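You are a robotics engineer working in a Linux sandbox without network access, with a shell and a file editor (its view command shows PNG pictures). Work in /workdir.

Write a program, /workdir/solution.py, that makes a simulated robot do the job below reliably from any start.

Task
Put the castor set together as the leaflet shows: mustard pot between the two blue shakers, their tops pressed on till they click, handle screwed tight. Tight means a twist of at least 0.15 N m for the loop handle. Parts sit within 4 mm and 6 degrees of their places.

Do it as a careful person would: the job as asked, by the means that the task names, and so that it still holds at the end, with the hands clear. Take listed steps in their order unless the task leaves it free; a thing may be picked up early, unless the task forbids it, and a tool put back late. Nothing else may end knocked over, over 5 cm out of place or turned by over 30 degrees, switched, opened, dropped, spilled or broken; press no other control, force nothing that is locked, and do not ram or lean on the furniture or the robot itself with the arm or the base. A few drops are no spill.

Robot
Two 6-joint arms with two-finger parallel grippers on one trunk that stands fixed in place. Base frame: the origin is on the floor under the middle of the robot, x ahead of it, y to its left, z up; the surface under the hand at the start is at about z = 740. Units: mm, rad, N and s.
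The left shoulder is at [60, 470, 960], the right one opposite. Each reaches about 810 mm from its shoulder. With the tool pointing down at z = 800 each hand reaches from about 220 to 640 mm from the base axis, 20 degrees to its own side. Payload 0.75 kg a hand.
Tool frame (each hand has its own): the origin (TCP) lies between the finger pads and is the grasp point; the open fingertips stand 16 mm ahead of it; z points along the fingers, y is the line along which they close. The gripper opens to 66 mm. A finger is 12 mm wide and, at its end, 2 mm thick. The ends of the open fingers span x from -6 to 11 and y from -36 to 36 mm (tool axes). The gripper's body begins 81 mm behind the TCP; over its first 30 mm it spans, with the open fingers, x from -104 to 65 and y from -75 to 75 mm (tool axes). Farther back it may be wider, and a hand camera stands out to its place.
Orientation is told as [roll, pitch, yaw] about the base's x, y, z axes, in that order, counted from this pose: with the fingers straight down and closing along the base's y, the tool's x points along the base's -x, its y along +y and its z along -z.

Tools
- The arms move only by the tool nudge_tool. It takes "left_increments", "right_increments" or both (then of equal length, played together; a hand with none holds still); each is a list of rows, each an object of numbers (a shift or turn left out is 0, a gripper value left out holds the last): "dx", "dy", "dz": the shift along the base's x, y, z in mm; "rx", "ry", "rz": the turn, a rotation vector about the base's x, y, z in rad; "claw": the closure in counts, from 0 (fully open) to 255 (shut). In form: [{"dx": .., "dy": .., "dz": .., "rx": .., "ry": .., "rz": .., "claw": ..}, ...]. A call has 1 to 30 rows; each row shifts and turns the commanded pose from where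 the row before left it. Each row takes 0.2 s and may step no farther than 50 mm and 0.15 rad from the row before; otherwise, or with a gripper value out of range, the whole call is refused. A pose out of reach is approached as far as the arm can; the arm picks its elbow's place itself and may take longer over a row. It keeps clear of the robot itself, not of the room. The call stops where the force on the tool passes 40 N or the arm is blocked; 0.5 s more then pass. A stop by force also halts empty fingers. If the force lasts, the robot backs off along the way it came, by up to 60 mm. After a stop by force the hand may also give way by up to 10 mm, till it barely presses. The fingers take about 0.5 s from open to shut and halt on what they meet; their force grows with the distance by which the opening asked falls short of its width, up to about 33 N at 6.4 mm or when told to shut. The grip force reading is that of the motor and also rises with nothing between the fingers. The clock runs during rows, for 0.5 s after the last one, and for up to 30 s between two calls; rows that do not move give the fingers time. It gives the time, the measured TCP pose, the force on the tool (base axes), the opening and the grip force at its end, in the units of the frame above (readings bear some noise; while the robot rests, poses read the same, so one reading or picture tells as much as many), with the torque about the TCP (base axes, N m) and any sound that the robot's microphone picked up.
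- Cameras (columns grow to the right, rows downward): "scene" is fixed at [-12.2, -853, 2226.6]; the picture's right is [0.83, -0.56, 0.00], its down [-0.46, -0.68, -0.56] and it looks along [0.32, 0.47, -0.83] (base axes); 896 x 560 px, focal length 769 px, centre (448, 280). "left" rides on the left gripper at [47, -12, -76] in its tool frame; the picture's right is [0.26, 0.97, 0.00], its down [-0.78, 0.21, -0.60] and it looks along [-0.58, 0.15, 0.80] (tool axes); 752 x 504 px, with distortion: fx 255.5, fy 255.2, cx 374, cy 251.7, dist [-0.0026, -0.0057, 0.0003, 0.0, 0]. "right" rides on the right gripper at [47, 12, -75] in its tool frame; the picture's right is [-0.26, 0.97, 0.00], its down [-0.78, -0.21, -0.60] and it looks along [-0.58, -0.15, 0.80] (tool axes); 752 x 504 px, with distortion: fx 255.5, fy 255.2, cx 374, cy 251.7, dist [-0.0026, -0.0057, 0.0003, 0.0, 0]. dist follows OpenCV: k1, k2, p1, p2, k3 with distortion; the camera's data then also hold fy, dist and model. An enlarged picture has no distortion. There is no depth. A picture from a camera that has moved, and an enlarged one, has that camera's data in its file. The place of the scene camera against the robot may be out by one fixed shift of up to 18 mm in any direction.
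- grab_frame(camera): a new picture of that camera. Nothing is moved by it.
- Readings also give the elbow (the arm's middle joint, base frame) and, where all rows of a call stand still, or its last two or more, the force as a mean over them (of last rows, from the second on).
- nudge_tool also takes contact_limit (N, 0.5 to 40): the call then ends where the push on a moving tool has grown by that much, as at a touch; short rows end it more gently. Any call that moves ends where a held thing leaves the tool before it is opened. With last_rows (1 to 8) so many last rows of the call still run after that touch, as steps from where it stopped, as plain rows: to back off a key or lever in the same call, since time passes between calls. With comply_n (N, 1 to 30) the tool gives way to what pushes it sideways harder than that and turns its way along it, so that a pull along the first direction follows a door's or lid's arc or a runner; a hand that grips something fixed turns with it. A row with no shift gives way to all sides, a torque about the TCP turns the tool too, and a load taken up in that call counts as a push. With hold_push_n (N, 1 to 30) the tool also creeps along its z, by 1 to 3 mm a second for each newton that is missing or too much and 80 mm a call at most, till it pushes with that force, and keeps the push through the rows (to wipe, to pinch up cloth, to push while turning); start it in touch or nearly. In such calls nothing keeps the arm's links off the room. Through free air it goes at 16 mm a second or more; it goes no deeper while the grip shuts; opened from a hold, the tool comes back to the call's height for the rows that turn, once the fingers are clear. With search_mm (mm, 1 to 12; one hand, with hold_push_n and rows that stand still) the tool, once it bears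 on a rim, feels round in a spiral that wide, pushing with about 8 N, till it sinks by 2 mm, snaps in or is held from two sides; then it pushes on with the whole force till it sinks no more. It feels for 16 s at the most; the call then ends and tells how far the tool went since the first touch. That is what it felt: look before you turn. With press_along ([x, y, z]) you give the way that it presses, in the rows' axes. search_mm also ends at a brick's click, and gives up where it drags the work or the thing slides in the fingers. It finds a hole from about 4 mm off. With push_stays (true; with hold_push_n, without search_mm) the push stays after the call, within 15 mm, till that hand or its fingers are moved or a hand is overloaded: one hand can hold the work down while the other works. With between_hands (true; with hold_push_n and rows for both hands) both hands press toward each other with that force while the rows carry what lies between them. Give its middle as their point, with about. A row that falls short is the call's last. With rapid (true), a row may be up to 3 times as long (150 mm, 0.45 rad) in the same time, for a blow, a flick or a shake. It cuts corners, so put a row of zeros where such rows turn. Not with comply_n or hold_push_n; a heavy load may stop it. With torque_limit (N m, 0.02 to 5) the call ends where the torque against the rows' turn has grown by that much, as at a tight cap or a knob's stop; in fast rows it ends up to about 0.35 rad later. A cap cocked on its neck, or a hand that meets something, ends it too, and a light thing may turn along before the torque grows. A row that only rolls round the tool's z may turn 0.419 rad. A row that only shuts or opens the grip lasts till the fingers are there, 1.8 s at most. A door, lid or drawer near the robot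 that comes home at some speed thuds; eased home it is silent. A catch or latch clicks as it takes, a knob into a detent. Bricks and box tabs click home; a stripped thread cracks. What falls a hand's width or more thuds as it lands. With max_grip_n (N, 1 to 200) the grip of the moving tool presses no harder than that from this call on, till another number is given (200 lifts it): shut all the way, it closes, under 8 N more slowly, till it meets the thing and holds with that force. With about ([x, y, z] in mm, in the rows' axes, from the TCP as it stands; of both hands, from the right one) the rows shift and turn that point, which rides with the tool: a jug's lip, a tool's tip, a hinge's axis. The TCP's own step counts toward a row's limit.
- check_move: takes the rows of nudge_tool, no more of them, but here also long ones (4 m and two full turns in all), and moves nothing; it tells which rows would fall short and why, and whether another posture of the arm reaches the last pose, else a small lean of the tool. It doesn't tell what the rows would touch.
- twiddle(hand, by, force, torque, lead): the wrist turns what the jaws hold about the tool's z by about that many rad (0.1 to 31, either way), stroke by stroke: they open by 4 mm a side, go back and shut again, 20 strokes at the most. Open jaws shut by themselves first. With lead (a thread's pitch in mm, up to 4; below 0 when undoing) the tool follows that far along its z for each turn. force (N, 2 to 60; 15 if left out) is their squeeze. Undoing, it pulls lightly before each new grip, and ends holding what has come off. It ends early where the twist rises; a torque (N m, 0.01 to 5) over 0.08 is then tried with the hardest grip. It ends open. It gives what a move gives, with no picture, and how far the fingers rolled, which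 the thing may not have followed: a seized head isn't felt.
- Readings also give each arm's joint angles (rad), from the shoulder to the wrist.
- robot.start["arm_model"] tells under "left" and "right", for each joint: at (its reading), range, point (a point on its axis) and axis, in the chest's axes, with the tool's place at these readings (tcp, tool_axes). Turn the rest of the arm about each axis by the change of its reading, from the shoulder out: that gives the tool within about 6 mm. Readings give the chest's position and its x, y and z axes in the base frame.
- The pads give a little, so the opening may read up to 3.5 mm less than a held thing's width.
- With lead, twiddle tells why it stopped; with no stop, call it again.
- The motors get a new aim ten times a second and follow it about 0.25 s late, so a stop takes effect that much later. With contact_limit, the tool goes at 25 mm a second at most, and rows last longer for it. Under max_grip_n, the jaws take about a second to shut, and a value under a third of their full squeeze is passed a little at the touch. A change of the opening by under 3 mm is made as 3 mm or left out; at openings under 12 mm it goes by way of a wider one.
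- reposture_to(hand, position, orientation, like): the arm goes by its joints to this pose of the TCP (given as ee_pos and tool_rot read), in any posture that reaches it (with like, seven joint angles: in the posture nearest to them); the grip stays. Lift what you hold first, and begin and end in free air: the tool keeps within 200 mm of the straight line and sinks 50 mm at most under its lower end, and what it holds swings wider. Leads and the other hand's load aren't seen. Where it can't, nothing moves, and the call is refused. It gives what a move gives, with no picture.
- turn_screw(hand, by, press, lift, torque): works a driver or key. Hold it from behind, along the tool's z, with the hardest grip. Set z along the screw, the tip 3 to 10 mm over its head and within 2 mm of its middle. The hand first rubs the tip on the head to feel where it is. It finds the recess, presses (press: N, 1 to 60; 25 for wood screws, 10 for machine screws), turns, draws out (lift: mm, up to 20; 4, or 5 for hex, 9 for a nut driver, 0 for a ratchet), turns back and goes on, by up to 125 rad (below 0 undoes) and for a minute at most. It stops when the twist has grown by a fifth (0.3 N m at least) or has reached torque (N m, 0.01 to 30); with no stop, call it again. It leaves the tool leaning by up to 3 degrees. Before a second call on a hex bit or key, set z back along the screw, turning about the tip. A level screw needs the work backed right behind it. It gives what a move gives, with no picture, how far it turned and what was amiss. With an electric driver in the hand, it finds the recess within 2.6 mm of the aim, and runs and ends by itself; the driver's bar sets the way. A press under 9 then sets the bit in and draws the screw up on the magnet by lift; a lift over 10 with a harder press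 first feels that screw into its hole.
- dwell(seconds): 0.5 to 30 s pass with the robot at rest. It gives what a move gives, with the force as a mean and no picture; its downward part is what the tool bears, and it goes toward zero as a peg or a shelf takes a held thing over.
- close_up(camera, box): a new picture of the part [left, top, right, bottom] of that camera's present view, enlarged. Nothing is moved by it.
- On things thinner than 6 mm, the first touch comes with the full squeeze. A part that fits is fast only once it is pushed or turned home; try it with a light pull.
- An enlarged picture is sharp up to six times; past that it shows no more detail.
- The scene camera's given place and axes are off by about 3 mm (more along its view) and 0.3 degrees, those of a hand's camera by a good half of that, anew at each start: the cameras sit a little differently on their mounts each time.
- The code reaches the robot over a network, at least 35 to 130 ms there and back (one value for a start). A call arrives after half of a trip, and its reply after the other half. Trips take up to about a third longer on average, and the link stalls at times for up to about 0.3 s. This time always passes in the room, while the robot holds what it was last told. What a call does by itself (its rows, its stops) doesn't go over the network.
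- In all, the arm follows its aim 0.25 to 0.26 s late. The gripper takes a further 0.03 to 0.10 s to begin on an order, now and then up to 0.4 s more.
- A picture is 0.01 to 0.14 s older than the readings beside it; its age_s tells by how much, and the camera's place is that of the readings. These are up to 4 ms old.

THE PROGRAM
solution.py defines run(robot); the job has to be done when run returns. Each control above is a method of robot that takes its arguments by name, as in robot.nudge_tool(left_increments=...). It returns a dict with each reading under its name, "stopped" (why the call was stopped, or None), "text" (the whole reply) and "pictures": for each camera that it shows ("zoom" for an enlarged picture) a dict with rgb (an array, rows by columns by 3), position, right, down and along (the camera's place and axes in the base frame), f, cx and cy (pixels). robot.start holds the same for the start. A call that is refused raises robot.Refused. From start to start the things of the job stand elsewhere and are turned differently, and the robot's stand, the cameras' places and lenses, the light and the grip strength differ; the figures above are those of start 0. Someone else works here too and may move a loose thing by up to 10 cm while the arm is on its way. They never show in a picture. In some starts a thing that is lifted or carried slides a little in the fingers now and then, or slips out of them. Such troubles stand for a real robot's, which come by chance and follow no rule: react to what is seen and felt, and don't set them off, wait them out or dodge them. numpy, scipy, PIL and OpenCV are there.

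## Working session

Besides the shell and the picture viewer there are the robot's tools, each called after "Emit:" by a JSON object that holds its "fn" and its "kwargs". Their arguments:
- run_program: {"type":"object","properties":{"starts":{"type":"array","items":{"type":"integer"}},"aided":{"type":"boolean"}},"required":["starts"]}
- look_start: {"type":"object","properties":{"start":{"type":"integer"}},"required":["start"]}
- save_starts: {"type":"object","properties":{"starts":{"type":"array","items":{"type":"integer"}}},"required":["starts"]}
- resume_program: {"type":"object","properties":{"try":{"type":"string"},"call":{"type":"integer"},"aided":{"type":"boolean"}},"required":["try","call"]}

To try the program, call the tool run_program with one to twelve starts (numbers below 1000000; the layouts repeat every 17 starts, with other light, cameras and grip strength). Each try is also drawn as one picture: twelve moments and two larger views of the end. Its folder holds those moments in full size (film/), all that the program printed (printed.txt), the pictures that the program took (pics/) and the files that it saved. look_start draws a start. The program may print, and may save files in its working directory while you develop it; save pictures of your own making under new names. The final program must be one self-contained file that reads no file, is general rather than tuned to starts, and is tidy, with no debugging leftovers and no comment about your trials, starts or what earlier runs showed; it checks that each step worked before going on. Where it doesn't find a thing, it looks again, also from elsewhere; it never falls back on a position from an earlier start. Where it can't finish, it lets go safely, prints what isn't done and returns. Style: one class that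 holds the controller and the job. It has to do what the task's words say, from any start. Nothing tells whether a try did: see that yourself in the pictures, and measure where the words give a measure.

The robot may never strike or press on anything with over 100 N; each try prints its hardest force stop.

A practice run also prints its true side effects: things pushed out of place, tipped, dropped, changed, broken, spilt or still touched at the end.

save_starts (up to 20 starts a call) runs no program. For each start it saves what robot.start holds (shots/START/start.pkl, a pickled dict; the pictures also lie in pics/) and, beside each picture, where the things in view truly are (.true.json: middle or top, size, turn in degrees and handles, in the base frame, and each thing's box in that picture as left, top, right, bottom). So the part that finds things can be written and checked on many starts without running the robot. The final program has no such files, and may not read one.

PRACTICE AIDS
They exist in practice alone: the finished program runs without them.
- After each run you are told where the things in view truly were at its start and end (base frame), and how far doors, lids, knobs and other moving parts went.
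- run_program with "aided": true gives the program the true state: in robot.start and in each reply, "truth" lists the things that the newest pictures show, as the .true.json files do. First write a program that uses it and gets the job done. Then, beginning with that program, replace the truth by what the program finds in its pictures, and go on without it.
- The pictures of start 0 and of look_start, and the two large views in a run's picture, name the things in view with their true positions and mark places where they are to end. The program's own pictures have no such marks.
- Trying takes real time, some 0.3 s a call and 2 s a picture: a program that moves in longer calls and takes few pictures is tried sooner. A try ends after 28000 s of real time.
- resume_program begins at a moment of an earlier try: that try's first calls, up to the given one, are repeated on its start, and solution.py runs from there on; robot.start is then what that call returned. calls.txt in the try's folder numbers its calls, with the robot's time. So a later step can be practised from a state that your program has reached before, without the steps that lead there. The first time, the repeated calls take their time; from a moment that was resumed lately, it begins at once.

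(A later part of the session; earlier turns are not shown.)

```bash
cd /workdir && cat src/50_search.py src/55_plan.py
```

```text
# ---------------------------------------------------------------- searching pictures for shapes

TEMPLATE_SIZE = 48
ANY_EDGE = 8
LEAST_SCORE = 0.22
TINTS = {"cruet": (176, 130), "shaker": (114, 120), "pot": (20, 140)}  # hue and least saturation


def templates_of(solid):
    """For each of the SIDES, evenly spread points of the edges seen from there, with their runs."""
    if not hasattr(solid, "templates"):
        solid.templates = []
        for side in SIDES:
            eye = solid.middle + 1000 * side
            view = Record(pose=shift(eye) @ turn(arc(Z + 1e-4, -side)), f=1.0, centre=np.array([5, 5]),
                          size=np.array([11, 11]), blockers=[], clear=None)
            edges = visible_edges(view, Record(solid=solid, pose=np.eye(4)), most=600)
            order = np.argsort(heading(project(view, edges.points)[0] - 5))
            total = np.cumsum((edges.lengths * np.where(edges.outer, 1, 0.4) * ~edges.dotted)[order])
            picks = order[np.searchsorted(total, total[-1] * (np.arange(TEMPLATE_SIZE) * 0.618 % 1))]
            pairs = np.stack([edges.points[picks], edges.points[picks] + unit(edges.runs[picks])], 1)
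            solid.templates.append(np.pad(pairs, ((0, 0), (0, 0), (0, 1)), constant_values=1))
        solid.templates = np.array(solid.templates, "f4")
    return solid.templates


def tinted(view, kind):
    """The mask of the pixels that have the colour of a kind of bottle."""
    hue, saturation, _ = cv2.split(cv2.cvtColor(cv2.blur(view.rgb, (3, 3)), cv2.COLOR_RGB2HSV))
    own_hue, least_saturation = TINTS[kind]
    mask = (np.abs((hue.astype(int) - own_hue + 90) % 180 - 90) < 10) & (saturation > least_saturation)
    return cv2.morphologyEx(mask.astype(np.uint8), cv2.MORPH_OPEN, np.ones((3, 3)))


def unexplained(view, known):
    """The mask of the pixels that show neither the robot nor known things; of flat ones the edges count."""
    mask = view.clear.copy()
    for thing in known:
        if thing.solid is LEAFLET or thing.solid.radius < 75:
            pixels, depth = project(view, carry(thing.pose, thing.solid.edges[:, 0]))
            if (depth > 20).any():
                cv2.fillPoly(mask, [cv2.convexHull(pixels[depth > 20].astype(np.int32))], 0)
        if thing.solid is not FURNITURE:
            edges = visible_edges(view, thing, most=1500)
            ends = carry(thing.pose, edges.points[:, None] + edges.runs[:, None] * [[-0.5], [0.5]])
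            cv2.polylines(mask, list(project(view, ends)[0].astype(np.int32)), False, 0, 6)
    return mask


def prepare_search(view, telling, possible=1):
    """Maps, at half size, the distance to the nearest possible edge of each slant in telling pixels."""
    cosine, sine = cv2.split(view.ridges)
    strong = ((cv2.magnitude(cosine, sine) > 0.5) & (telling * possible > 0)).astype(np.uint8)
    labels, sizes = cv2.connectedComponentsWithStats(strong)[1:3]
    rows, columns = np.nonzero(strong)
    long = sizes[labels[rows, columns], cv2.CC_STAT_AREA] > 14
    rows, columns = rows[long], columns[long]
    slants = np.arctan2(sine[rows, columns], cosine[rows, columns])
    view.gaps = np.ones((9,) + telling[::2, ::2].shape, np.uint8)
    for number, layer in enumerate(view.gaps):
        own = (np.abs(wrap(slants - np.pi * number / 4)) < 0.62) | (number == ANY_EDGE)
        layer[rows[own] // 2, columns[own] // 2] = 0
        layer[:] = 2 * np.minimum(cv2.distanceTransform(layer, cv2.DIST_L2, 3), 127)
    view.gaps |= 255 * (1 - telling[::2, ::2])


def edge_gaps(view, pixels, depth, layers):
    """How far (mm) pixels are from an edge in some layers of a view's map, and where that is known."""
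    columns, rows = np.moveaxis(pixels + 0.5, -1, 0).astype(np.int32)
    inside = (depth > 20) & (columns >= 0) & (columns < view.size[0]) & (rows >= 0) & (rows < view.size[1])
    gaps = view.gaps[layers, rows * inside >> 1, columns * inside >> 1]
    return gaps * depth / float(view.f), inside & (gaps < 255)


def rate(solid, poses, views, tolerance, count=TEMPLATE_SIZE):
    """For many poses, the share of a solid's edges that the pictures show within a tolerance."""
    found, expected = np.zeros(len(poses)), np.zeros(len(poses))
    middles, transposed = place_of(poses, solid.middle), np.swapaxes(poses[:, :, :], 1, 2)[..., :3].astype("f4")
    for view in views:
        pixels, depth = project(view, middles)
        slack = (0.7 * solid.radius * view.f / np.maximum(depth, 20))[:, None]
        shown = np.flatnonzero((depth > -solid.radius) & ((pixels > -slack) & (pixels < view.size + slack)).all(1))
        towards = dot(transposed[shown, :3], (place_of(view.pose) - middles[shown])[:, None])
        template = templates_of(solid)[(towards @ SIDES.T).argmax(1), :count]
        pixels, depth = project(view, template.reshape(len(shown), 2 * count, 4) @ transposed[shown])
        slants = (heading(pixels[:, 1::2] - pixels[:, ::2]) * (8 / np.pi) + 12.5).astype(np.int32) & 7
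        gaps, known = edge_gaps(view, pixels[:, ::2], depth[:, ::2], slants)
        found[shown] += (known * np.maximum(1 - np.square(gaps / tolerance), 0)).sum(1)
        expected[shown] += known.sum(1)
    return found / (expected + 0.5 * count)


def best_apart(solid, poses, rates, count, distance):
    """The best-rated poses, leaving out those close to a better one."""
    order = np.argsort(-rates)[:3000]
    ends = carry(poses[order], np.outer([-1, 1], Z) * solid.radius * 0.7 + solid.middle).reshape(-1, 6)
    left, chosen = np.ones(len(order), bool), []
    while left.any() and len(chosen) < count:
        chosen.append(order[left.argmax()])
        left &= np.linalg.norm(ends - ends[left.argmax()], axis=1) > distance
    return poses[chosen]


def search(solid, poses, views, tolerance, freedom=(1, 1, 1, 1, 1, 1)):
    """Narrows many guessed poses down to a few that match the pictures, best first."""
    chance = np.random.default_rng(len(poses))
    rates = np.concatenate([rate(solid, some, views, tolerance, 24)
                            for some in np.array_split(poses, len(poses) // 4000 + 1)])
    for count, share in ((150, 0.8), (60, 0.6), (30, 0.45), (20, 0.3)):
        poses = np.repeat(best_apart(solid, poses, rates, count, tolerance * 1.5), 40, 0)
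        steps = chance.normal(size=(len(poses), 6)) * freedom * 0.45 * share * tolerance
        steps[::40] = 0
        poses = poses @ shift(steps[:, :3]) @ turn(1.5 * steps[:, 3:] * solid.turns, solid.middle)
        rates = rate(solid, poses, views, share * tolerance)
    return best_apart(solid, poses, rates, 8, tolerance * 2)


def find_flat(solid, views, low, high, height):
    """Finds a large thing that stands level within a range of x, y and heading."""
    x, y, yaw = np.random.default_rng(0).uniform(low, high, (12000, 3)).T
    guesses = shift(np.c_[x, y, 0 * x + height]) @ spin(Z, yaw)
    things = [fit(Record(solid=solid, pose=pose), views, [], [4, 4, 3, 0.006, 0.006, 0.01], (3, 2, 1.5, 1))
              for pose in search(solid, guesses, views, 12, (1, 1, 0.3, 0, 0, 1))[:3]]
    return max(things, key=lambda thing: thing.score)


def ground_height(ground, points):
    """The height under points of the ground, a map of heights 4 mm apart."""
    cells = np.clip(((points[..., :2] - TABLE_CORNER) / 4).round().astype(int), 0, np.array(ground.shape) - 1)
    return ground[cells[..., 0], cells[..., 1]]


def lay_down(solid, poses, ground):
    """Lowers poses till the solid rests on the ground."""
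    points = carry(poses, solid.hull)
    return shift(np.outer((ground_height(ground, points) - points[..., 2]).max(1), Z)) @ poses


def ground_of(things):
    x, y = np.mgrid[0:800:4, 0:1600:4] + TABLE_CORNER[:, None, None]
    points = np.dstack([x, y, 0 * x + 900])
    for _ in range(16):
        points[..., 2] -= clearance(things, points)
    return cv2.medianBlur(points[..., 2].astype("f4"), 5)


def showing(views, thing):
    """Those views that show some of a thing."""
    return [view for view in views if in_sight(view, carry(thing.pose, thing.solid.hull)).mean() > 0.15]


def measure(thing, views, others, ground, spread=1.5):
    """Fits a loose part freely and as standing on the ground, and prefers the latter if it is as good."""
    views = showing(views, thing)
    fit(thing, views, others, spread * np.r_[1, 1, 1, thing.solid.turns])
    if tilt_of(thing.pose) < 8 / thing.solid.radius:
        upright = Record(**vars(thing))
        upright.pose = lay_down(thing.solid, turn([arc(thing.pose[:3, 2], Z)], middle_of(thing)) @ thing.pose, ground)[0]
        if fit(upright, views, others, [2, 2, 0.7, 0, 0, thing.solid.turns[2]]).score > 0.9 * thing.score:
            vars(thing).update(vars(upright))
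    return thing


def candidates(kind, views, known, spots, ground):
    """Parts of a kind that might be at some spots, fitted to pictures that are prepared for the search."""
    solid, chance = SOLIDS[kind], np.random.default_rng(len(known))
    large = solid.radius > 75
    if not large:
        gaps, seen = np.swapaxes([edge_gaps(view, *project(view, spots + 8 * Z), ANY_EDGE) for view in views], 0, 1)
        spots = spots[((gaps < (17 if kind in TINTS else 10)) * seen).sum(0) > 0.7 * seen.sum(0) + 0.5]
    count = min(len(spots) * (1 if large else 30), 30000)
    tilts = np.choose(chance.choice(4, count, p=[1, 0, 0, 0] if large else [0.15, 0.4, 0.05, 0.4]),
                      [0, np.pi / 2, np.pi, np.arccos(chance.uniform(-0.6, 1, count))])
    yaws, rolls = chance.uniform(0, 2 * np.pi, (2, count))
    rolls = np.where(np.abs(tilts - np.pi / 2) < 0.3, np.pi / 2 + 0.5 * np.sin(rolls), rolls)
    places = np.resize(chance.permutation(spots), (count, 3)) + chance.uniform(-2, 2, (count, 3))
    guesses = shift(places) @ spin(Z, yaws) @ spin(Y, tilts) @ spin(Z, rolls) @ shift(-solid.middle)
    guesses = lay_down(solid, guesses, ground)
    guesses = guesses[clearance(known, place_of(guesses, solid.middle)) > 1]
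    if not len(guesses):
        return []
    tolerance = 8 if large else 5 if solid.radius > 30 else 3.5
    poses = search(solid, guesses, views, tolerance, (1, 1, 0.3, 0.2, 0.2, 1) if large else 1)
    return [measure(Record(kind=kind, solid=solid, pose=pose, seat=None), views, known, ground) for pose in poses[:3 if large else 8]]


def fits_in(thing, known):
    """Whether a thing that is believed found rests on something and runs through nothing."""
    gaps = clearance(known, carry(thing.pose, thing.solid.edges[:, 0]))
    inside = min(clearance([thing], carry(other.pose, other.solid.edges[:, 0])).min() for other in known)
    return -3 < gaps.min() < 3.5 and np.median(gaps) > 3 and inside > -3


def find_parts(kinds, views, known, spots):
    """Looks for parts of some kinds around some spots; large and coloured parts come first."""
    missing, found = list(kinds), []
    for group in (["stand"], ["frame"], ["cruet"], ["shaker"], ["pot"], ["handle"], ["lid", "stopper", "top"]):
        while wanted := [kind for kind in group if kind in missing]:
            for view in views:
                if wanted[0] in TINTS:
                    prepare_search(view, view.clear, cv2.dilate(tinted(view, wanted[0]), np.ones((7, 7))))
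                else:
                    prepare_search(view, unexplained(view, known + found))
            ground = ground_of([thing for thing in known + found if thing.solid.radius > 75])
            options = [thing for kind in wanted for thing in candidates(kind, views, known + found, spots, ground)]
            count, best = len(found), max([thing.score for thing in options] + [0])
            for thing in sorted(options, key=lambda thing: -thing.score):
                if thing.kind in missing and thing.score > max(LEAST_SCORE, 0.7 * best) and fits_in(thing, known + found):
                    missing.remove(thing.kind)
                    found.append(measure(thing, views, known + found, ground))
            if len(found) == count:
                break
    return found

# ---------------------------------------------------------------- planning grasps and ways

PAD = np.array([1.5, 0.0, 8.0])  # the point between the fingers at which parts are held
AZIMUTHS = np.radians(np.arange(0, 360, 15))
PITCHES = np.radians(np.arange(0, 151, 10))
EDGE_ON = np.radians([90, 270])
LOOP_MIDDLE = 90.5

# Where a part can be gripped: the height on its axis, its width there and from which sides.
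GRIPS = {"frame": [(18, 23, AZIMUTHS)], "cruet": [(50, 39, AZIMUTHS), (82, 19, AZIMUTHS), (22, 39, AZIMUTHS)], "shaker": [(48, 39, AZIMUTHS)],
         "pot": [(51, 39, AZIMUTHS)], "stopper": [(30, 18, AZIMUTHS)], "top": [(11, 30, AZIMUTHS)],
         "lid": [(26, 14, AZIMUTHS)], "handle": [(LOOP_MIDDLE, 46, EDGE_ON), (33, 15, AZIMUTHS)]}


def grasps(height, pitch, azimuths):
    """Poses of the tool in a part's axes; at no pitch it comes down along the part's axis."""
    return shift(height * Z) @ spin(Z, azimuths) @ spin(Y, pitch) @ TOOL_DOWN @ shift(-PAD)


def new_place(pose, rise=25.0, cost=0.0, seat=None):
    """A pose for a part, with the height from which it comes down there."""
    return Record(pose=pose, rise=rise, cost=cost, seat=seat)


def posture_costs(arm, poses):
    """How awkward tool poses are for an arm; out of reach or in the table they cost without end."""
    q = joints_for(arm, poses)
    margins = np.minimum(q - JOINT_LOW, JOINT_HIGH - q).min(-1)
    lowest = (poses[..., 2, :3] @ BODY_CORNERS.T).min(-1) + poses[..., 2, 3]
    costs = (0.6 * (1 + poses[..., 2, 2]) + 3 * poses[..., 2, 1] ** 2
             + 8 * np.maximum(0.3 - margins, 0) ** 2 + 2 * np.maximum(1.1 - q[..., 2], 0) ** 2)
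    return np.where((margins > 0.02) & (poses[..., 2, 2] < 0.1) & (lowest > TABLE_TOP + 5), costs, np.inf)


def working_costs(arm, poses, opening, place, things, supports):
    """What it costs to work at tool poses, with the ways there and back and the room that is left."""
    ways = [poses @ shift(-back * Z) for back in (0, 15, 35, 60)]
    ways += [shift(share * place.rise * Z) @ poses for share in (0.5, 1)]
    if place.seat and place.seat.twist:
        ways += [turn(-share * place.seat.twist * Z, place_of(place.pose)) @ poses for share in (0.5, 1)]
    ways = np.array(ways)
    costs = posture_costs(arm, ways).max(0)
    good = np.isfinite(costs)
    points = carry(ways[:, good], hand_points(opening))
    loose = np.where(np.arange(points.shape[2]) < 2 * len(FINGER_POINTS), 0, 6)
    gaps = (np.minimum(clearance(things, points, 15), clearance(supports, points, 15) + 3) - loose).min((0, 2))
    costs[good] += np.where(gaps > 2, np.square(np.maximum(7 - gaps, 0) / 4), np.inf)
    return costs


def plan_move(arms, part, goals, stages, things, supports):
    """The first move of the cheapest chain that brings a part to a goal, by way of up to two stages.

    A hold is an arm with a grip and a pitch. What a hold costs at a place is first guessed from the
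    posture alone, and worked out fully only when a chain that uses it is the best so far.
    """
    places = [new_place(part.pose)] + goals + stages
    holds = [Record(arm=arm, height=height, width=width, sides=sides, pitch=pitch)
             for arm in arms for height, width, sides in GRIPS[part.kind] for pitch in np.r_[PITCHES, -PITCHES[1:]]]
    poses = np.array([place.pose for place in places])[:, None]
    costs = np.column_stack([posture_costs(hold.arm, poses @ grasps(hold.height, hold.pitch, AZIMUTHS)).min(1)
                             for hold in holds])
    for number, hold in enumerate(holds):
        if hold.sides is not EDGE_ON and part.kind == "handle":
            costs[1:1 + len(goals), number] = np.inf
    extras, best_poses = np.array([np.inf] + [place.cost for place in places[1:]]), {}
    while True:
        to_go = [np.where([place.seat is not None for place in places], 0, np.inf)]
        for _ in range(2):
            onward = (costs + (extras + to_go[-1])[:, None]).min(0)
            to_go.append(np.minimum(to_go[0], (costs + onward).min(1)))
        chain, here = [], 0
        while not places[here].seat:
            totals = costs[here] + costs + (extras + to_go.pop())[:, None]
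            if np.isinf(totals.min()):
                return None
            there, number = np.unravel_index(totals.argmin(), totals.shape)
            chain, here = chain + [(here, number), (there, number)], there
        unknown = [link for link in chain if link not in best_poses]
        if not unknown:
            (_, number), (there, _) = chain[:2]
            return Record(part=part, place=places[there], grasp=inverse(part.pose) @ best_poses[chain[0]],
                          put=best_poses[chain[1]], cost=sum(costs[link] + places[link[0]].cost / 2 for link in chain),
                          moves=len(chain) // 2, **vars(holds[number]))
        here, number = unknown[0]
        hold, place = holds[number], places[here]
        tools = place.pose @ grasps(hold.height, hold.pitch, AZIMUTHS if here else hold.sides)
        options = working_costs(hold.arm, tools, hold.width + (8 if here else 12), place, things, supports)
        if not here:
            for opening, least in ((hold.width + 10, 1), (hold.width, -1.5)):
                options[clearance([part], carry(tools, hand_points(opening)), 5).min(1) < least] = np.inf
        costs[here, number], best_poses[here, number] = options.min(), tools[options.argmin()]


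def find_way(arm, goal, things):
    """Joint readings that lead an arm and its load to a goal, lifted on the way as far as needed."""
    points = hand_points(arm.opening)
    if arm.held:
        points = np.r_[points, carry(arm.grip, arm.held.solid.edges[::len(arm.held.solid.edges) // 300 + 1, 0])]
    ends = tool_pose(arm, np.array([arm.q, goal]))
    end_gaps = clearance(things, carry(ends, points), 25).min(1)

    def is_clear(a, b):
        poses = tool_pose(arm, np.linspace(a, b, int(np.abs(b - a) @ [30, 30, 25, 10, 12, 6]) + 2))
        needed = (end_gaps - 1.5 + 0.15 * length(place_of(poses)[:, None] - place_of(ends))).min(1)
        return (clearance(things, carry(poses, points), 25).min(1) >= np.minimum(needed, 22)).all()

    lifts = np.outer([0, 0.1, 0.2, 0.35, 0.55], -np.eye(6)[1])
    detours = lifts[3] + np.random.default_rng(0).normal(size=(25, 6)) * [0.15, 0.1, 0.25, 0.1, 0.25, 0.1]
    for offsets in (lifts, np.r_[lifts, detours]):
        exits, entries = ([end] + [q for q in np.clip(end + offsets[1:], JOINT_LOW, JOINT_HIGH) if is_clear(end, q)][:6]
                          for end in (arm.q, goal))
        for a, b in sorted(product(exits, entries), key=lambda pair: length(pair[0] - arm.q) + length(pair[1] - goal)):
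            if is_clear(a, b):
                return [q for q in (a, b) if q is not arm.q and q is not goal] + [goal]
    return None
```

```bash
cd /workdir && cat src/65_look.py src/70_handle.py src/80_job.py src/dev_base.py
```

```text
    # ------------------------------------------------------------ taking pictures

    def picture(self, camera, box=None):
        """A picture of a camera, or of a part of its view, with the camera's true pose."""
        box = [0, 0, *self.lenses[camera]["size"]] if box is None else box
        data = self.call("close_up", camera=camera, box=[int(v) for v in box])["pictures"]["zoom"]
        view = Record(camera=camera, rgb=np.ascontiguousarray(data["rgb"]), f=data["f"], features=None,
                      centre=np.array([data["cx"], data["cy"]]) - 0.5, pose=self.scene.pose, clear=None)
        if camera in self.arms:
            arm = self.arms[camera]
            view.q = backward(shift(-arm.shoulder) @ camera_pose(data) @ inverse(arm.given_mount))
            view.pose = tool_pose(arm, view.q) @ arm.mount
        view.size, view.blockers = np.array(view.rgb.shape[1::-1]), self.lens(camera).blockers
        view.clear = clear_pixels(view)
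        return prepare_edges(view)

    def lens(self, camera):
        """A camera's whole view as it is now, with the pieces of the robot that can be in its way."""
        own = self.arms.get(camera)
        pose = tool_pose(own) @ own.mount if own else self.scene.pose
        blockers = planes_of([piece for arm in self.arms.values() if arm is not own for piece in arm_pieces(arm)], 2, pose)
        if own:
            blockers += planes_of(finger_pieces(own.opening), 0.8, own.mount)
        return Record(pose=pose, blockers=blockers, **self.lenses[camera])

    def tiles(self, camera, spots, grain):
        """Enlarged pictures, of about grain mm a pixel, of those spots that a camera sees now."""
        lens, views = self.lens(camera), []
        pixels, depth = project(lens, spots[in_sight(lens, spots)])
        while len(pixels):
            windows = np.clip(np.outer(lens.f * grain / depth, lens.size), lens.size / 6, lens.size)
            inside = (np.abs(pixels - pixels[:, None]) < 0.43 * windows[:, None]).all(-1)
            best = np.argmax(inside @ (1 / inside.sum(0)))
            if views and inside[best].sum() < 5:
                break
            middle = (pixels[inside[best]].min(0) + pixels[inside[best]].max(0)) / 2
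            corner = np.clip(middle - windows[best] / 2, 0, lens.size - windows[best])
            views.append(self.picture(camera, [*corner, *(corner + windows[best])]))
            pixels, depth = pixels[~inside[best]], depth[~inside[best]]
        return views

    def open_to(self, eye, spots, ignored):
        """Which spots no known thing hides from an eye."""
        sight = spots[:, None] + unit(eye - spots)[:, None] * np.arange(4, 160, 6.0)[:, None]
        return clearance(self.things(*ignored), sight, 0).min(1) > -0.5

    def glance(self, spots, ignored=(), cameras=("left", "right", "scene")):
        """One picture of some spots from each camera that sees a good part of them as it stands."""
        views = []
        for camera in cameras:
            lens = self.lens(camera)
            seen = in_sight(lens, spots) & self.open_to(place_of(lens.pose), spots, ignored)
            pixels, depth = project(lens, spots[seen])
            if seen.mean() > 0.25 and depth.mean() / lens.f / 6 < 0.6:
                share = np.clip(max((np.ptp(pixels, axis=0) + 16 * lens.f / depth.min()) / lens.size),
                                max(0.17 * lens.f / depth.mean(), 1 / 6), 1)
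                corner = np.clip((pixels.min(0) + pixels.max(0) - share * lens.size) / 2, 0, (1 - share) * lens.size)
                views.append(self.picture(camera, [*corner, *(corner + share * lens.size)]))
        return views

    def viewpoints(self, arm, spots, grain, ignored, count):
        """Free poses of a hand, each with the directions from which its camera sees some spots."""
        other, chance = self.other(arm), self.chance
        targets = spots[chance.integers(len(spots), size=2000)] + chance.normal(size=(2000, 3)) * [30, 30, 0]
        aims = turn(chance.normal(size=(2000, 3)) * [0.45, 0.45, 0]) @ spin(Z, chance.uniform(-3, 3, 2000)) @ TOOL_DOWN
        backs = chance.uniform([-180, -60, -900 * grain], [-30, 60, -330 * grain], (2000, 3))
        poses = shift(targets) @ aims @ shift(backs * [-1, 1, 1])
        poses = poses[(joint_margin(arm, poses) > 0.1) & (poses[:, 2, 3] > (870 if self.parts else 930))][:2 * count]
        obstacles = self.things() + (obstacles_of(other) if other.held else [])
        poses = poses[clearance(obstacles, carry(poses, hand_points(arm.opening)[::3]), 36).min(1) > 35][:count]
        fingers = planes_of(finger_pieces(arm.opening), 2, arm.mount)
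        beyond, options = planes_of(arm_pieces(other) if other.held else [], 2, np.eye(4)), []
        for pose in poses:
            lens = Record(pose=pose @ arm.mount, **self.lenses[arm.hand])
            lens.blockers, eye = fingers + [planes @ lens.pose for planes in beyond], place_of(lens.pose)
            seen = in_sight(lens, spots) & (length(spots - eye) < 1250 * grain)
            seen[seen] = self.open_to(eye, spots[seen], ignored)
            options.append((arm, pose, unit(eye - spots) * seen[:, None]))
        return options

    def look_around(self, spots, wanted, views, ignored=(), grain=0.45, tiled=True):
        """Adds pictures of the free hands to some views till spots have been seen from several sides."""
        views, options = list(views), None
        while True:
            covered = {}
            for view in views:
                eye = tuple(place_of(view.pose).round())
                covered[eye] = covered.get(eye, False) | in_sight(view, spots)
            sights = [unit(eye - spots) * (seen & self.open_to(eye, spots, ignored))[:, None]
                      for eye, seen in covered.items()]
            need = np.clip(wanted - sum(dot(sight, sight) for sight in sights) + np.zeros(len(spots)), 0, 2)
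            if need.mean() < 0.05:
                return views
            if options is None:
                options = [option for arm in self.arms.values() if not arm.held
                           for option in self.viewpoints(arm, spots, grain, ignored, 150 if tiled else 80)]
            gains = [0.0]
            for arm, pose, sight in options:
                nearest = np.max([dot(sight, other) for other in sights] + [0 * need], 0)
                novelty = np.clip(np.arccos(nearest.clip(0, 1)) / (0.4 if tiled else 0.9), 0, 1)
                effort = np.abs(joints_for(arm, pose) - arm.q).max() + 2 * arm.parked
                gains.append(np.mean(need * length(sight) * novelty) / (1 + 0.1 * effort))
            if max(gains) < (0.05 if tiled else 0.2):
                return views
            arm, pose, sight = options.pop(np.argmax(gains) - 1)
            if find_way(arm, joints_for(arm, pose), self.things() + (obstacles_of(self.other(arm)) if self.other(arm).held else [])):
                self.travel(arm, pose)
                views += (self.tiles(arm.hand, spots[need * length(sight) > 0.01], grain) if tiled
                          else self.glance(spots, ignored, [arm.hand]))

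    # ------------------------------------------------------------ finding things

    def calibration_views(self):
        """Shows each hand camera the room from nine postures."""
        for hand, arm in self.arms.items():
            self.park(arm)
            tool = read_pose(self.call("dwell", seconds=2), hand)
            arm.given_mount = inverse(tool) @ camera_pose(self.call("grab_frame", camera=hand)["pictures"][hand])
            set_errors(arm, arm.errors)
        views = [self.picture("scene")]
        for arm in self.arms.values():
            for inward, radius, height, tilt, roll, lean in CALIBRATION_POSTURES:
                bearing = -arm.side * inward
                position = arm.shoulder + [radius * np.cos(bearing), radius * np.sin(bearing), height]
                self.swing(arm, [joints_for(arm, radial_pose(arm, position, tilt, arm.side * roll, arm.side * lean))])
                views.append(self.picture(arm.hand))
            self.park(arm)
        return views

    def find_room(self, views):
        """Finds the board and the leaflet."""
        for view in views:
            prepare_search(view, view.clear)
        self.room = [find_flat(BOARD, views, (430, -250, -1.85), (640, 250, -1.3), BOARD_TOP),
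                     find_flat(LEAFLET, views, (600, -350, -0.4), (850, 350, 0.4), BOARD_TOP - 1),
                     Record(solid=FURNITURE, pose=np.eye(4))]

    def level(self, views):
        """Turns and lifts the calibration so that the board lies level at its height."""
        board, leaflet = (fit(thing, views, [], [3, 3, 3, 0.01, 0.004, 0.004], (2, 1.2, 0.8, 0.5))
                          for thing in self.room[:2])
        level = shift([*place_of(board.pose)[:2], BOARD_TOP]) @ spin(Z, heading(board.pose[:3, 0])) @ inverse(board.pose)
        for item in [board, leaflet, self.scene] + views:
            item.pose = level @ item.pose
        for arm in self.arms.values():
            arm.base = level @ arm.base
        self.ground = ground_of(self.room)

    def spots_near_board(self, spacing, margin):
        x, y = np.mgrid[-420 - margin:421 + margin:spacing, -130 - margin:131 + margin:spacing]
        return carry(self.room[0].pose, np.dstack([x, y, 0.0 * x]).reshape(-1, 3))

    def survey(self):
        """Calibrates the robot and finds the room and the parts."""
        wide = self.calibration_views()
        for tolerance in (0.2, 0.012):
            calibrate(self.arms, self.scene, wide, tolerance)
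        self.find_room(wide)
        spots = self.spots_near_board(40, 100)
        views = self.look_around(spots, 3.5, self.tiles("scene", spots, 0.5))
        calibrate(self.arms, self.scene, wide + views, 0.008)
        self.level(views)
        self.parts = find_parts(KINDS, views, self.room, self.spots_near_board(5, 145))

    # ------------------------------------------------------------ handling parts

    def take(self, plan):
        """Looks at a part once more, grips it and lifts it."""
        arm, part = plan.arm, plan.part
        back = 26 - carry(inverse(plan.grasp), part.solid.hull)[:, 2].min()
        self.set_jaws(arm, plan.width + 12)
        self.travel(arm, part.pose @ plan.grasp @ shift(-back * Z))
        before = part.pose
        measure(part, self.glance(carry(part.pose, part.solid.hull), [part]), self.things(part), self.ground, 1.0)
        self.log("before grasp", part.kind, round(part.score, 2), step_between(before, part.pose)[:3])
        if part.score < LEAST_SCORE:
            raise RuntimeError(f"the {part.kind} is no longer where it was")
        pose = part.pose @ plan.grasp
        gap = clearance(self.room, carry(pose, hand_points(plan.width + 6)[:2 * len(FINGER_POINTS)])).min()
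        pose = pose @ shift(-max(2.5 - gap, 0) * Z)
        self.settle(arm, pose @ shift(-(back - 5) * Z), tolerance=1.5, tries=3)
        self.slide(arm, pose @ shift(-4 * Z))
        self.settle(arm, pose, tolerance=0.8)
        self.set_jaws(arm, 0)
        if not -6 < arm.opening - plan.width < 5:
            raise RuntimeError(f"the fingers did not get the {part.kind}")
        grip = inverse(tool_pose(arm)) @ part.pose
        arm.grip = shift(-place_of(grip, place_of(plan.grasp, PAD))[1] * Y) @ grip
        arm.held = part
        self.slide(arm, shift(25 * Z) @ tool_pose(arm))

    def compare(self, arm, host, views, spread):
        """Measures the held part in pictures that are first lined up on its host, if it has one."""
        part, others = arm.held, self.things(host) + [arm.held]
        if host:
            before = host.pose
            fit(host, views, others, spread * np.array([1, 1, 0.3, 0, 0, host.solid.turns[2]]))
            self.log("host", host.kind, round(host.score, 2), step_between(before, host.pose)[:3])
            if host.score < LEAST_SCORE:
                raise RuntimeError(f"the {host.kind} is no longer where it was")
            for view in views:
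                axes = shift(middle_of(host) - place_of(view.pose)) @ view.pose
                seen = fit(Record(**vars(host)), [view], others, [0.7, 0.7, 0, 0, 0, 0], (0.8, 0.5, 0.4), axes)
                self.log("  view", view.camera, view.n, round(seen.score, 2), int(seen.evidence), step_between(host.pose, seen.pose)[:3])
                if seen.score > 0.3 and seen.evidence > 40:
                    view.pose = host.pose @ inverse(seen.pose) @ view.pose
        tool = tool_pose(arm)
        fit(part, views, self.things(), spread * np.array([1, 0.5, 1.2, 0.015, 0.03, 0.01]), axes=tool @ shift(PAD))
        self.log("held", part.kind, round(part.score, 2), int(part.evidence), step_between(arm.grip, inverse(tool) @ part.pose)[:3],
                 np.degrees(step_between(arm.grip, inverse(tool) @ part.pose)[3:]))
        if part.score < LEAST_SCORE:
            raise RuntimeError(f"the {part.kind} is not in the fingers as it should be")
        arm.grip = inverse(tool) @ part.pose
        self.log("  est-true", *[np.r_[middle_of(p), np.degrees(tilt_of(p.pose))] - self.true(p) for p in (part, host) if p and self.true(p) is not None])

    def tool_for(self, plan, place, height):
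        """The tool's pose, near the planned one, at which the held part is at a height over a place."""
        pose = plan.put @ plan.arm.grip
        pose = turn(arc(pose[:3, 2], place[:3, 2])) @ pose
        return shift(place_of(place) + height * Z - place_of(pose)) @ pose @ inverse(plan.arm.grip)

    def lower(self, plan, place, height, force=3.0):
        """Lowers the held part to a height over a place or till it bears; tells how high it then is."""
        arm = plan.arm
        self.slide(arm, self.tool_for(plan, place, height), stride=5, touching=True)
        for _ in range(4):
            now = arm.held.pose[2, 3] - place[2, 3]
            self.log("lower", round(height, 1), step_between(place, arm.held.pose)[:3])
            if now < height + 1.5:
                break
            self.push(arm, self.tool_for(plan, place, now), min(force, now - height), place_of(arm.grip))
            if arm.held.pose[2, 3] - place[2, 3] > now - 0.4:
                break
        self.log("lowered", step_between(place, arm.held.pose)[:3])
        return arm.held.pose[2, 3] - place[2, 3]

    def let_go(self, arm, width):
        """Takes the push off, opens the fingers and draws them back till they are clear."""
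        self.push(arm, tool_pose(arm), 0, PAD)
        part, arm.held = arm.held, None
        self.set_jaws(arm, width + 8)
        clear = tool_pose(arm) @ shift((carry(arm.grip, part.solid.hull)[:, 2].min() - 26) * Z)
        for _ in range(3):
            if length(place_of(clear) - place_of(tool_pose(arm))) > 7:
                self.slide(arm, clear, stride=6)

    def set_down(self, plan):
        """Puts the held part on a free place."""
        arm, part = plan.arm, plan.part
        self.travel(arm, self.tool_for(plan, plan.place.pose, 25))
        self.compare(arm, None, self.glance(carry(part.pose, part.solid.hull)), 1.5)
        self.slide(arm, self.tool_for(plan, plan.place.pose, 8))
        self.settle(arm, self.tool_for(plan, plan.place.pose, 4), place_of(arm.grip), 1.0, 4)
        self.lower(plan, plan.place.pose, -3, 2.0)
        self.let_go(arm, plan.width)
        before = part.pose
        measure(part, self.glance(carry(part.pose, part.solid.hull), [part]), self.things(part), self.ground)
        self.log("set down", round(part.score, 2), step_between(before, part.pose)[:3])

    def set_in(self, plan):
        """Lines the held part up over its seat and lowers it into that, again if it lands on the rim."""
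        arm, part, seat = plan.arm, plan.part, plan.place.seat
        host = seat.host

        def spots():
            rim = carry(host.pose @ seat.pose, np.c_[circle(0, 0, seat.rim), [seat.entry] * 12])
            return np.r_[carry(part.pose, part.solid.hull[::3]), rim, rim]

        self.travel(arm, self.tool_for(plan, host.pose @ seat.pose, plan.place.rise))
        self.compare(arm, host, self.glance(spots(), [host]), 1.5)
        for _ in range(3):
            self.slide(arm, self.tool_for(plan, host.pose @ seat.pose, seat.entry + 8))
            views = self.look_around(spots(), 1.6, self.glance(spots(), [host]), [host], 0.3, tiled=False)
            self.compare(arm, host, views, 0.8)
            place = host.pose @ seat.pose
            self.settle(arm, self.tool_for(plan, place, seat.entry + 3), place_of(arm.grip), 0.5)
            if self.lower(plan, place, seat.entry - 6) < seat.entry - 3:
                return self.lower(plan, place, -2)
        raise RuntimeError(f"the {part.kind} does not go into its seat")

    def press_home(self, plan):
        """Presses the held top harder and harder till it clicks."""
        arm, place = plan.arm, plan.place.seat.host.pose @ plan.place.seat.pose
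        for force in (10, 15, 20, 25, 30):
            if any("snap" in line or "click" in line for line in self.heard):
                return
            self.push(arm, self.tool_for(plan, place, arm.held.pose[2, 3] - place[2, 3]), force, place_of(arm.grip))
            self.log("press", force, step_between(place, arm.held.pose)[:3], self.reply[arm.hand + "_contact_force"], self.heard)
        raise RuntimeError("the top does not click")

    # ------------------------------------------------------------ the job

    def seats_for(self, kind):
        """The free seats for a kind of part, as the leaflet has them."""
        host_kind, height, entry, rim = SEATS[kind]
        hosts = [part for part in self.parts if part.kind == host_kind and (part.seat or host_kind == "stand")]
        taken = [part.seat for part in self.parts if part.seat]
        rings = [None]
        if host_kind == "frame":
            filled = {part.seat.ring: part.kind for part in self.parts if part.seat and part.seat.ring is not None}
            rings = {ring for first in range(5) for ring in range(5)
                     if RING_ORDER[(ring - first) % 5] == kind and ring not in filled
                     and all(RING_ORDER[(other - first) % 5] == filled[other] for other in filled)}
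        return [Record(host=host, ring=ring, entry=entry, rim=rim, twist=FIRST_TWIST * (kind == "handle"),
                       pose=shift(height * Z) if ring is None else RING_PLACES[ring] @ shift(height * Z))
                for host in hosts for ring in rings
                if host_kind in ("stand", "frame") or not any(seat.host is host for seat in taken)]

    def stages_for(self, part):
        """Free and level places on the table and the board where a part can wait for another grip."""
        x, y = np.mgrid[250:560:15, -520:521:15].reshape(2, -1)
        spots, stages = np.c_[x, y, 0.0 * x], []
        disc = np.concatenate([np.c_[circle(0, 0, radius, 16), [0] * 16] for radius in (10, 25, 40, 55)])
        disc = disc * max(1, part.solid.radius / 50)
        heights = ground_height(self.ground, spots[:, None] + disc[:32])
        spots[:, 2] = heights.max(1)
        gaps = clearance(self.loose_things(part), spots[:, None] + disc + 12 * Z).min(1)
        spots = spots[(np.ptp(heights, axis=1) < 1) & (gaps > 12)]
        spots = spots[np.argsort(np.abs(spots[:, 1]) + 1.5 * np.abs(spots[:, 0] - 300))]
        while len(spots):
            stages.append(new_place(shift(spots[0]), cost=2.5))
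            if part.kind in RESTING_TILTS:
                lying = spin(Y, RESTING_TILTS[part.kind]) @ spin(Z, np.pi / 2) @ shift(-part.solid.middle)
                lying = shift(spots[0]) @ spin(Z, AZIMUTHS[::4]) @ lying
                stages += [new_place(pose, cost=4.0) for pose in lay_down(part.solid, lying, self.ground)]
            spots = spots[length(spots - spots[0]) > 100]
        return stages

    def loose_things(self, *left_out):
        return [thing for thing in self.things(*left_out) if thing.solid is not BOARD and thing.solid is not FURNITURE]

    def plan(self, kind):
        """The next move for the handiest part of a kind that is not seated yet."""
        goals = [new_place(seat.host.pose @ seat.pose, seat.entry + 25, seat=seat) for seat in self.seats_for(kind)]
        supports, plans = [thing for thing in self.room if thing.solid is not LEAFLET], []
        for staged in (False, True):
            for part in self.parts:
                if part.kind == kind and not part.seat and not any(plan.cost < 2.5 for plan in plans):
                    stages = self.stages_for(part) if staged else []
                    plans += filter(None, [plan_move(self.arms.values(), part, goals, stages, self.loose_things(part), supports)])
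        if not plans:
            raise RuntimeError(f"no hand can bring the {kind} to its seat")
        plan = min(plans, key=lambda plan: plan.cost)
        self.log("plan", kind, plan.arm.hand, plan.moves, plan.cost, "pitch", round(np.degrees(plan.pitch)), plan.height, place_of(plan.place.pose), round(np.degrees(tilt_of(plan.place.pose))))
        return plan


import pickle, os, sys, time
np.set_printoptions(precision=1, suppress=True, linewidth=200)
SHORT={'castor stand':'stand','ring frame':'frame','red cruet':'cruet','glass stopper':'stopper','blue shaker':'shaker','yellow mustard pot':'pot','mustard lid':'lid','shaker top':'top','loop handle':'handle'}
class Dev(CastorSet):
    ncall = 0; truth = ()
    def call(self, name, **a):
        self.ncall += 1; r = CastorSet.call(self, name, **a)
        if 'truth' in r: self.truth = r['truth']
        with open('calls.log', 'a') as f:
            h = 'left' if 'left_increments' in a or a.get('hand') == 'left' else 'right'
            o = {k: (len(v) if k.endswith('increments') else v) for k, v in a.items()}
            extra = [l for l in r.get('text', '').split('\n') if l and not l.startswith(('left_', 'right_', 'chest', 'time')) and 'joints allow' not in l and 'times; it' not in l]
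            if name == 'dwell' and hasattr(self, 'last'): h = self.last
            self.last = h if name != 'close_up' else getattr(self, 'last', h)
            if name == 'close_up': print(self.ncall, 'pic', a['camera'], file=f)
            else: print(self.ncall, name[:5], *(f'{k.split("_inc")[0]}={v}' for k, v in o.items()), *([r['time'], place_of(tool_pose(self.arms[h])), 'F', r[h+'_contact_force'], 'T', r[h+'_ft_torque'], 'w', r[h+'_width'], r[h+'_finger_force']] if h+'_ee_pos' in r else []), r.get('stopped') or '', *extra, file=f)
        return r
    def picture(self, camera, box=None):
        v = CastorSet.picture(self, camera, box); v.n = self.ncall
        os.makedirs('views', exist_ok=True)
        w = Record(**{k: x for k, x in vars(v).items() if k not in ('clear', 'ridges', 'gaps', 'open', 'features', 'dots', 'rgb')})
        w.jpg = cv2.imencode('.jpg', v.rgb[..., ::-1], [1, 97])[1]; w.parts = [(p.kind, p.pose) for p in self.parts]; w.truth = self.truth
        pickle.dump(w, open(f'views/{v.n:04d}.pkl', 'wb'))
        return v
    def save(self, name='', path=None):
        d = {k: v for k, v in vars(self).items() if k not in ('robot', 'reply')}
        class P(pickle.Pickler):
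            def persistent_id(_, o): return next((k for k, v in ALL.items() if v is o), None)
        P(open(path or f'state_{self.ncall}.pkl', 'wb')).dump(d)
        if not path: self.log('CHECKPOINT', name, self.ncall, 'cpu', round(time.process_time()))
    @classmethod
    def load(cls, robot, path):
        class U(pickle.Unpickler):
            def persistent_load(_, k): return ALL[k]
        s = cls.__new__(cls); vars(s).update(U(open(path, 'rb')).load()); s.robot = robot; s.reply = getattr(robot, 'start', None)
        if robot: s.ncall0 = s.ncall
        return s
    def true(self, thing):
        T = [t for t in self.truth if SHORT.get(t['name']) == thing.kind]
        if not T: return None
        t = min(T, key=lambda t: length(t['centre'] - middle_of(thing))); return np.r_[t['centre'], t['tilt']]
    def log(self, *a): print('   #', *(round(x, 2) if isinstance(x, float) else x for x in a), file=open('calls.log', 'a'))
ALL = dict(SOLIDS, BOARD=BOARD, LEAFLET=LEAFLET, FURNITURE=FURNITURE)
def layout(): return int(os.getcwd().split('start')[-1].split('_')[0]) % 17
def resumed(robot):
    """the state named in /workdir/resume.txt: lines 'layout run call'"""
    for line in open('/workdir/resume.txt'):
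        s, run, call = line.split()
        if int(s) == layout(): found = run, call
    return Dev.load(robot, f'/workdir/runs/{found[0]}/state_{found[1]}.pkl')
```

```bash
cd /workdir && W=260 ./lg 022 548 575; cat lg; cat viz.py
```

```text
548 nudge right=6 789.7 [ 516.7 -184.4  913.1] F [4.1, 2.4, 6.7] T [0.26, 0.14, 0.03] w 44.4 25.0 
   # lowered [-0.2  0.8  4. ]
   # CHECKPOINT in 548 cpu 1
   # in [-0.2  0.8  4. ] tilt 0.21 head 175.52 [4.1, 2.4, 6.7] [0.26, 0.14, 0.03]
   # in 0.5 [ 0.1 -0.4  3.5] 0.23 175.8 [ 515. -178.  875.    0.]
551 nudge right=26 795.8 [ 516.  -183.8  912.9] F [13.3, 3.8, 8.6] T [0.04, 0.3, 0.32] w 44.4 25.3 
   # 1 [0.2 0.3 3.7] tilt 0.35 head 164.48 [13.3, 3.8, 8.6] [0.04, 0.3, 0.32]
552 nudge right=25 801.4 [ 514.6 -183.5  912.6] F [14.6, 5.5, 7.8] T [0.02, 0.38, 0.31] w 44.4 25.2 
   # 2 [0.7 0.2 3.4] tilt 0.41 head 152.85 [14.6, 5.5, 7.8] [0.02, 0.38, 0.31]
553 nudge right=30 808.0 [ 514.1 -182.9  912.6] F [13.9, 5.7, 7.1] T [0.16, 0.33, 0.19] w 44.4 25.2 
554 nudge right=7 810.0 [ 514.2 -182.9  912.3] F [10.8, 5.3, 8.2] T [-0.13, 0.19, 0.31] w 44.4 24.9 
   # 3 [ 1.1 -0.   3.2] tilt 0.27 head 141.93 [10.8, 5.3, 8.2] [-0.13, 0.19, 0.31]
555 nudge right=30 816.6 [ 513.8 -182.4  912. ] F [12.0, 5.9, 8.7] T [0.01, 0.39, 0.19] w 44.4 25.7 
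556 nudge right=30 823.2 [ 513.2 -182.2  912. ] F [8.1, 4.0, 4.9] T [0.0, 0.13, 0.05] w 44.4 25.3 
557 nudge right=3 824.4 [ 513.2 -182.1  911.8] F [7.1, 4.0, 4.8] T [0.17, -0.23, -0.07] w 44.4 25.4 
   # 4 [ 1.2 -0.5  2.7] tilt 0.48 head 130.01 [7.1, 4.0, 4.8] [0.17, -0.23, -0.07]
558 nudge right=30 831.3 [ 512.2 -183.9  909.5] F [-0.3, 0.1, 0.8] T [0.27, -0.21, -0.13] w 43.9 23.8 
559 nudge right=30 837.8 [ 512.6 -186.7  907.8] F [-3.6, -3.5, -0.8] T [0.31, -0.22, -0.22] w 42.7 20.9 
560 nudge right=30 844.4 [ 512.6 -189.6  906.4] F [3.6, -2.2, 4.0] T [0.44, 1.03, -0.07] w 18.4 25.0 
561 nudge right=30 851.0 [ 514.1 -190.7  907.1] F [-2.9, -5.9, 0.6] T [0.67, 0.45, -0.35] w 21.6 25.1 
562 nudge right=30 857.6 [ 516.3 -191.3  909. ] F [5.3, -2.5, 2.1] T [0.2, 0.7, -0.18] w 22.7 25.1 
563 nudge right=30 862.0 [ 513.5 -187.   908.9] F [0.9, -1.7, 1.5] T [0.26, -0.26, -0.12] w 0.0 19.6 stopped in row 21 (right hand): the held thing left the tool; the commanded pose is now the measured one stopped in row 21 (right hand): the held thing left th
#!/bin/bash
# lg RUN : comments of calls.log; lg RUN A B : all lines from call A to call B
f=$(ls /workdir/runs/$1*/calls.log | head -1)
if [ -z "$2" ]; then grep -E "#|stop|lick|thud|crack" $f | grep -vE "#   view|#  *host|est-true" | cut -c4-${W:-200}
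else awk -v a=$2 -v b=$3 '/^[0-9]/{n=$1} n>=a&&n<=b' $f | grep -v " pic " | cut -c1-${W:-260}; fi
from devcore import *
import glob
def lv(run,n):
    v=pickle.load(open(glob.glob(f'runs/{run}*/views/{n:04d}.pkl')[0],'rb')); v.rgb=np.ascontiguousarray(cv2.imdecode(v.jpg,1)[...,::-1])
    v.features=None; v.clear=None; v.clear=clear_pixels(v); v.things=[Record(kind=k,pose=p,solid=SOLIDS[k]) for k,p in v.parts]; return prepare_edges(v)
def st(run,n): return Dev.load(None,glob.glob(f'runs/{run}*/state_{n}.pkl')[0])
def draw(v,things,others=(),im=None,k=1,col=(0,255,0)):
    im=cv2.resize(v.rgb,None,fx=k,fy=k,interpolation=cv2.INTER_CUBIC) if im is None else im
    for t in things:
        e=visible_edges(v,t,[o for o in list(others)+list(things) if o is not t])
        for p in (project(v,carry(t.pose,e.points))[0]+.5)*k-.5: cv2.circle(im,(int(p[0]*16),int(p[1]*16)),14,col,-1,cv2.LINE_AA,4)
    return im
def sheet(ims,cols,w,out='v/a.png',h=None):
    h=h or int(w*ims[0].shape[0]/ims[0].shape[1]); ims=[cv2.resize(i,(w,h),interpolation=cv2.INTER_AREA) for i in ims]
    ims+=[np.zeros_like(ims[0])]*(-len(ims)%cols)
    cv2.imwrite(out,np.vstack([np.hstack(ims[i:i+cols]) for i in range(0,len(ims),cols)])[...,::-1])
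def crop(v,c,half,size=400):
    """virtual camera looking at c, upright, half-width in mm"""
    eye=place_of(v.pose); z=unit(c-eye); x=unit(np.cross(z,Z)) if abs(z[2])<.98 else unit(np.cross(z,X)); y=np.cross(z,x)
    P=shift(eye); P[:3,:3]=np.c_[x,y,z]; f=np.linalg.norm(c-eye)*size/2/half
    w=Record(pose=P,f=f,centre=np.array([size/2-.5]*2),camera=v.camera,size=np.array([size,size]),blockers=[p@inverse(v.pose)@P for p in v.blockers])
    g=np.dstack(np.meshgrid(np.arange(size),np.arange(size))); pix,_=project(v,eye+100*rays_of(w,g)@P[:3,:3].T); pix=pix.astype('f4')
    w.rgb=cv2.remap(v.rgb,pix[...,0],pix[...,1],cv2.INTER_CUBIC); w.clear=cv2.remap(v.clear,pix[...,0],pix[...,1],cv2.INTER_NEAREST); return w
def ortho(v,P,u,w,ru,rw,k,step=10,grid=True,gain=1.):
    """warp picture onto plane through P's origin spanned by world dirs u (right), w (up)"""
    U,W=np.meshgrid(np.arange(ru[0],ru[1],1/k),np.arange(rw[1],rw[0],-1/k)); pix,_=project(v,P+U[...,None]*u+W[...,None]*w); pix=pix.astype('f4')
    im=cv2.remap(v.rgb,pix[...,0],pix[...,1],cv2.INTER_CUBIC); im=(255*(im/255.)**gain).astype('u1'); g=im.copy()
    for a in range(-300,300,step):
        if ru[0]<=a<ru[1]: x=int(round((a-ru[0])*k)); cv2.line(g,(x,0),(x,im.shape[0]),(0,255,255),1); cv2.putText(im,str(a),(x+2,12),0,.4,(255,255,0))
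        if rw[0]<a<=rw[1]: y=int(round((rw[1]-a)*k)); cv2.line(g,(0,y),(im.shape[1],y),(0,255,255),1); cv2.putText(im,str(a),(2,y-2),0,.4,(255,255,0))
    return cv2.addWeighted(im,.75,g,.25,0) if grid else im
if __name__=='__main__':
    # viz.py run cols width n n n.. ; a trailing + draws the believed parts
    run,cols,w=sys.argv[1],int(sys.argv[2]),int(sys.argv[3]); ims=[]
    for a in sys.argv[4:]:
        v=lv(run,int(a.rstrip('+'))); im=draw(v,v.things) if a.endswith('+') else v.rgb.copy(); cv2.putText(im,a,(5,30),0,1,(255,255,0),2); ims.append(im)
    sheet(ims,cols,w)
```

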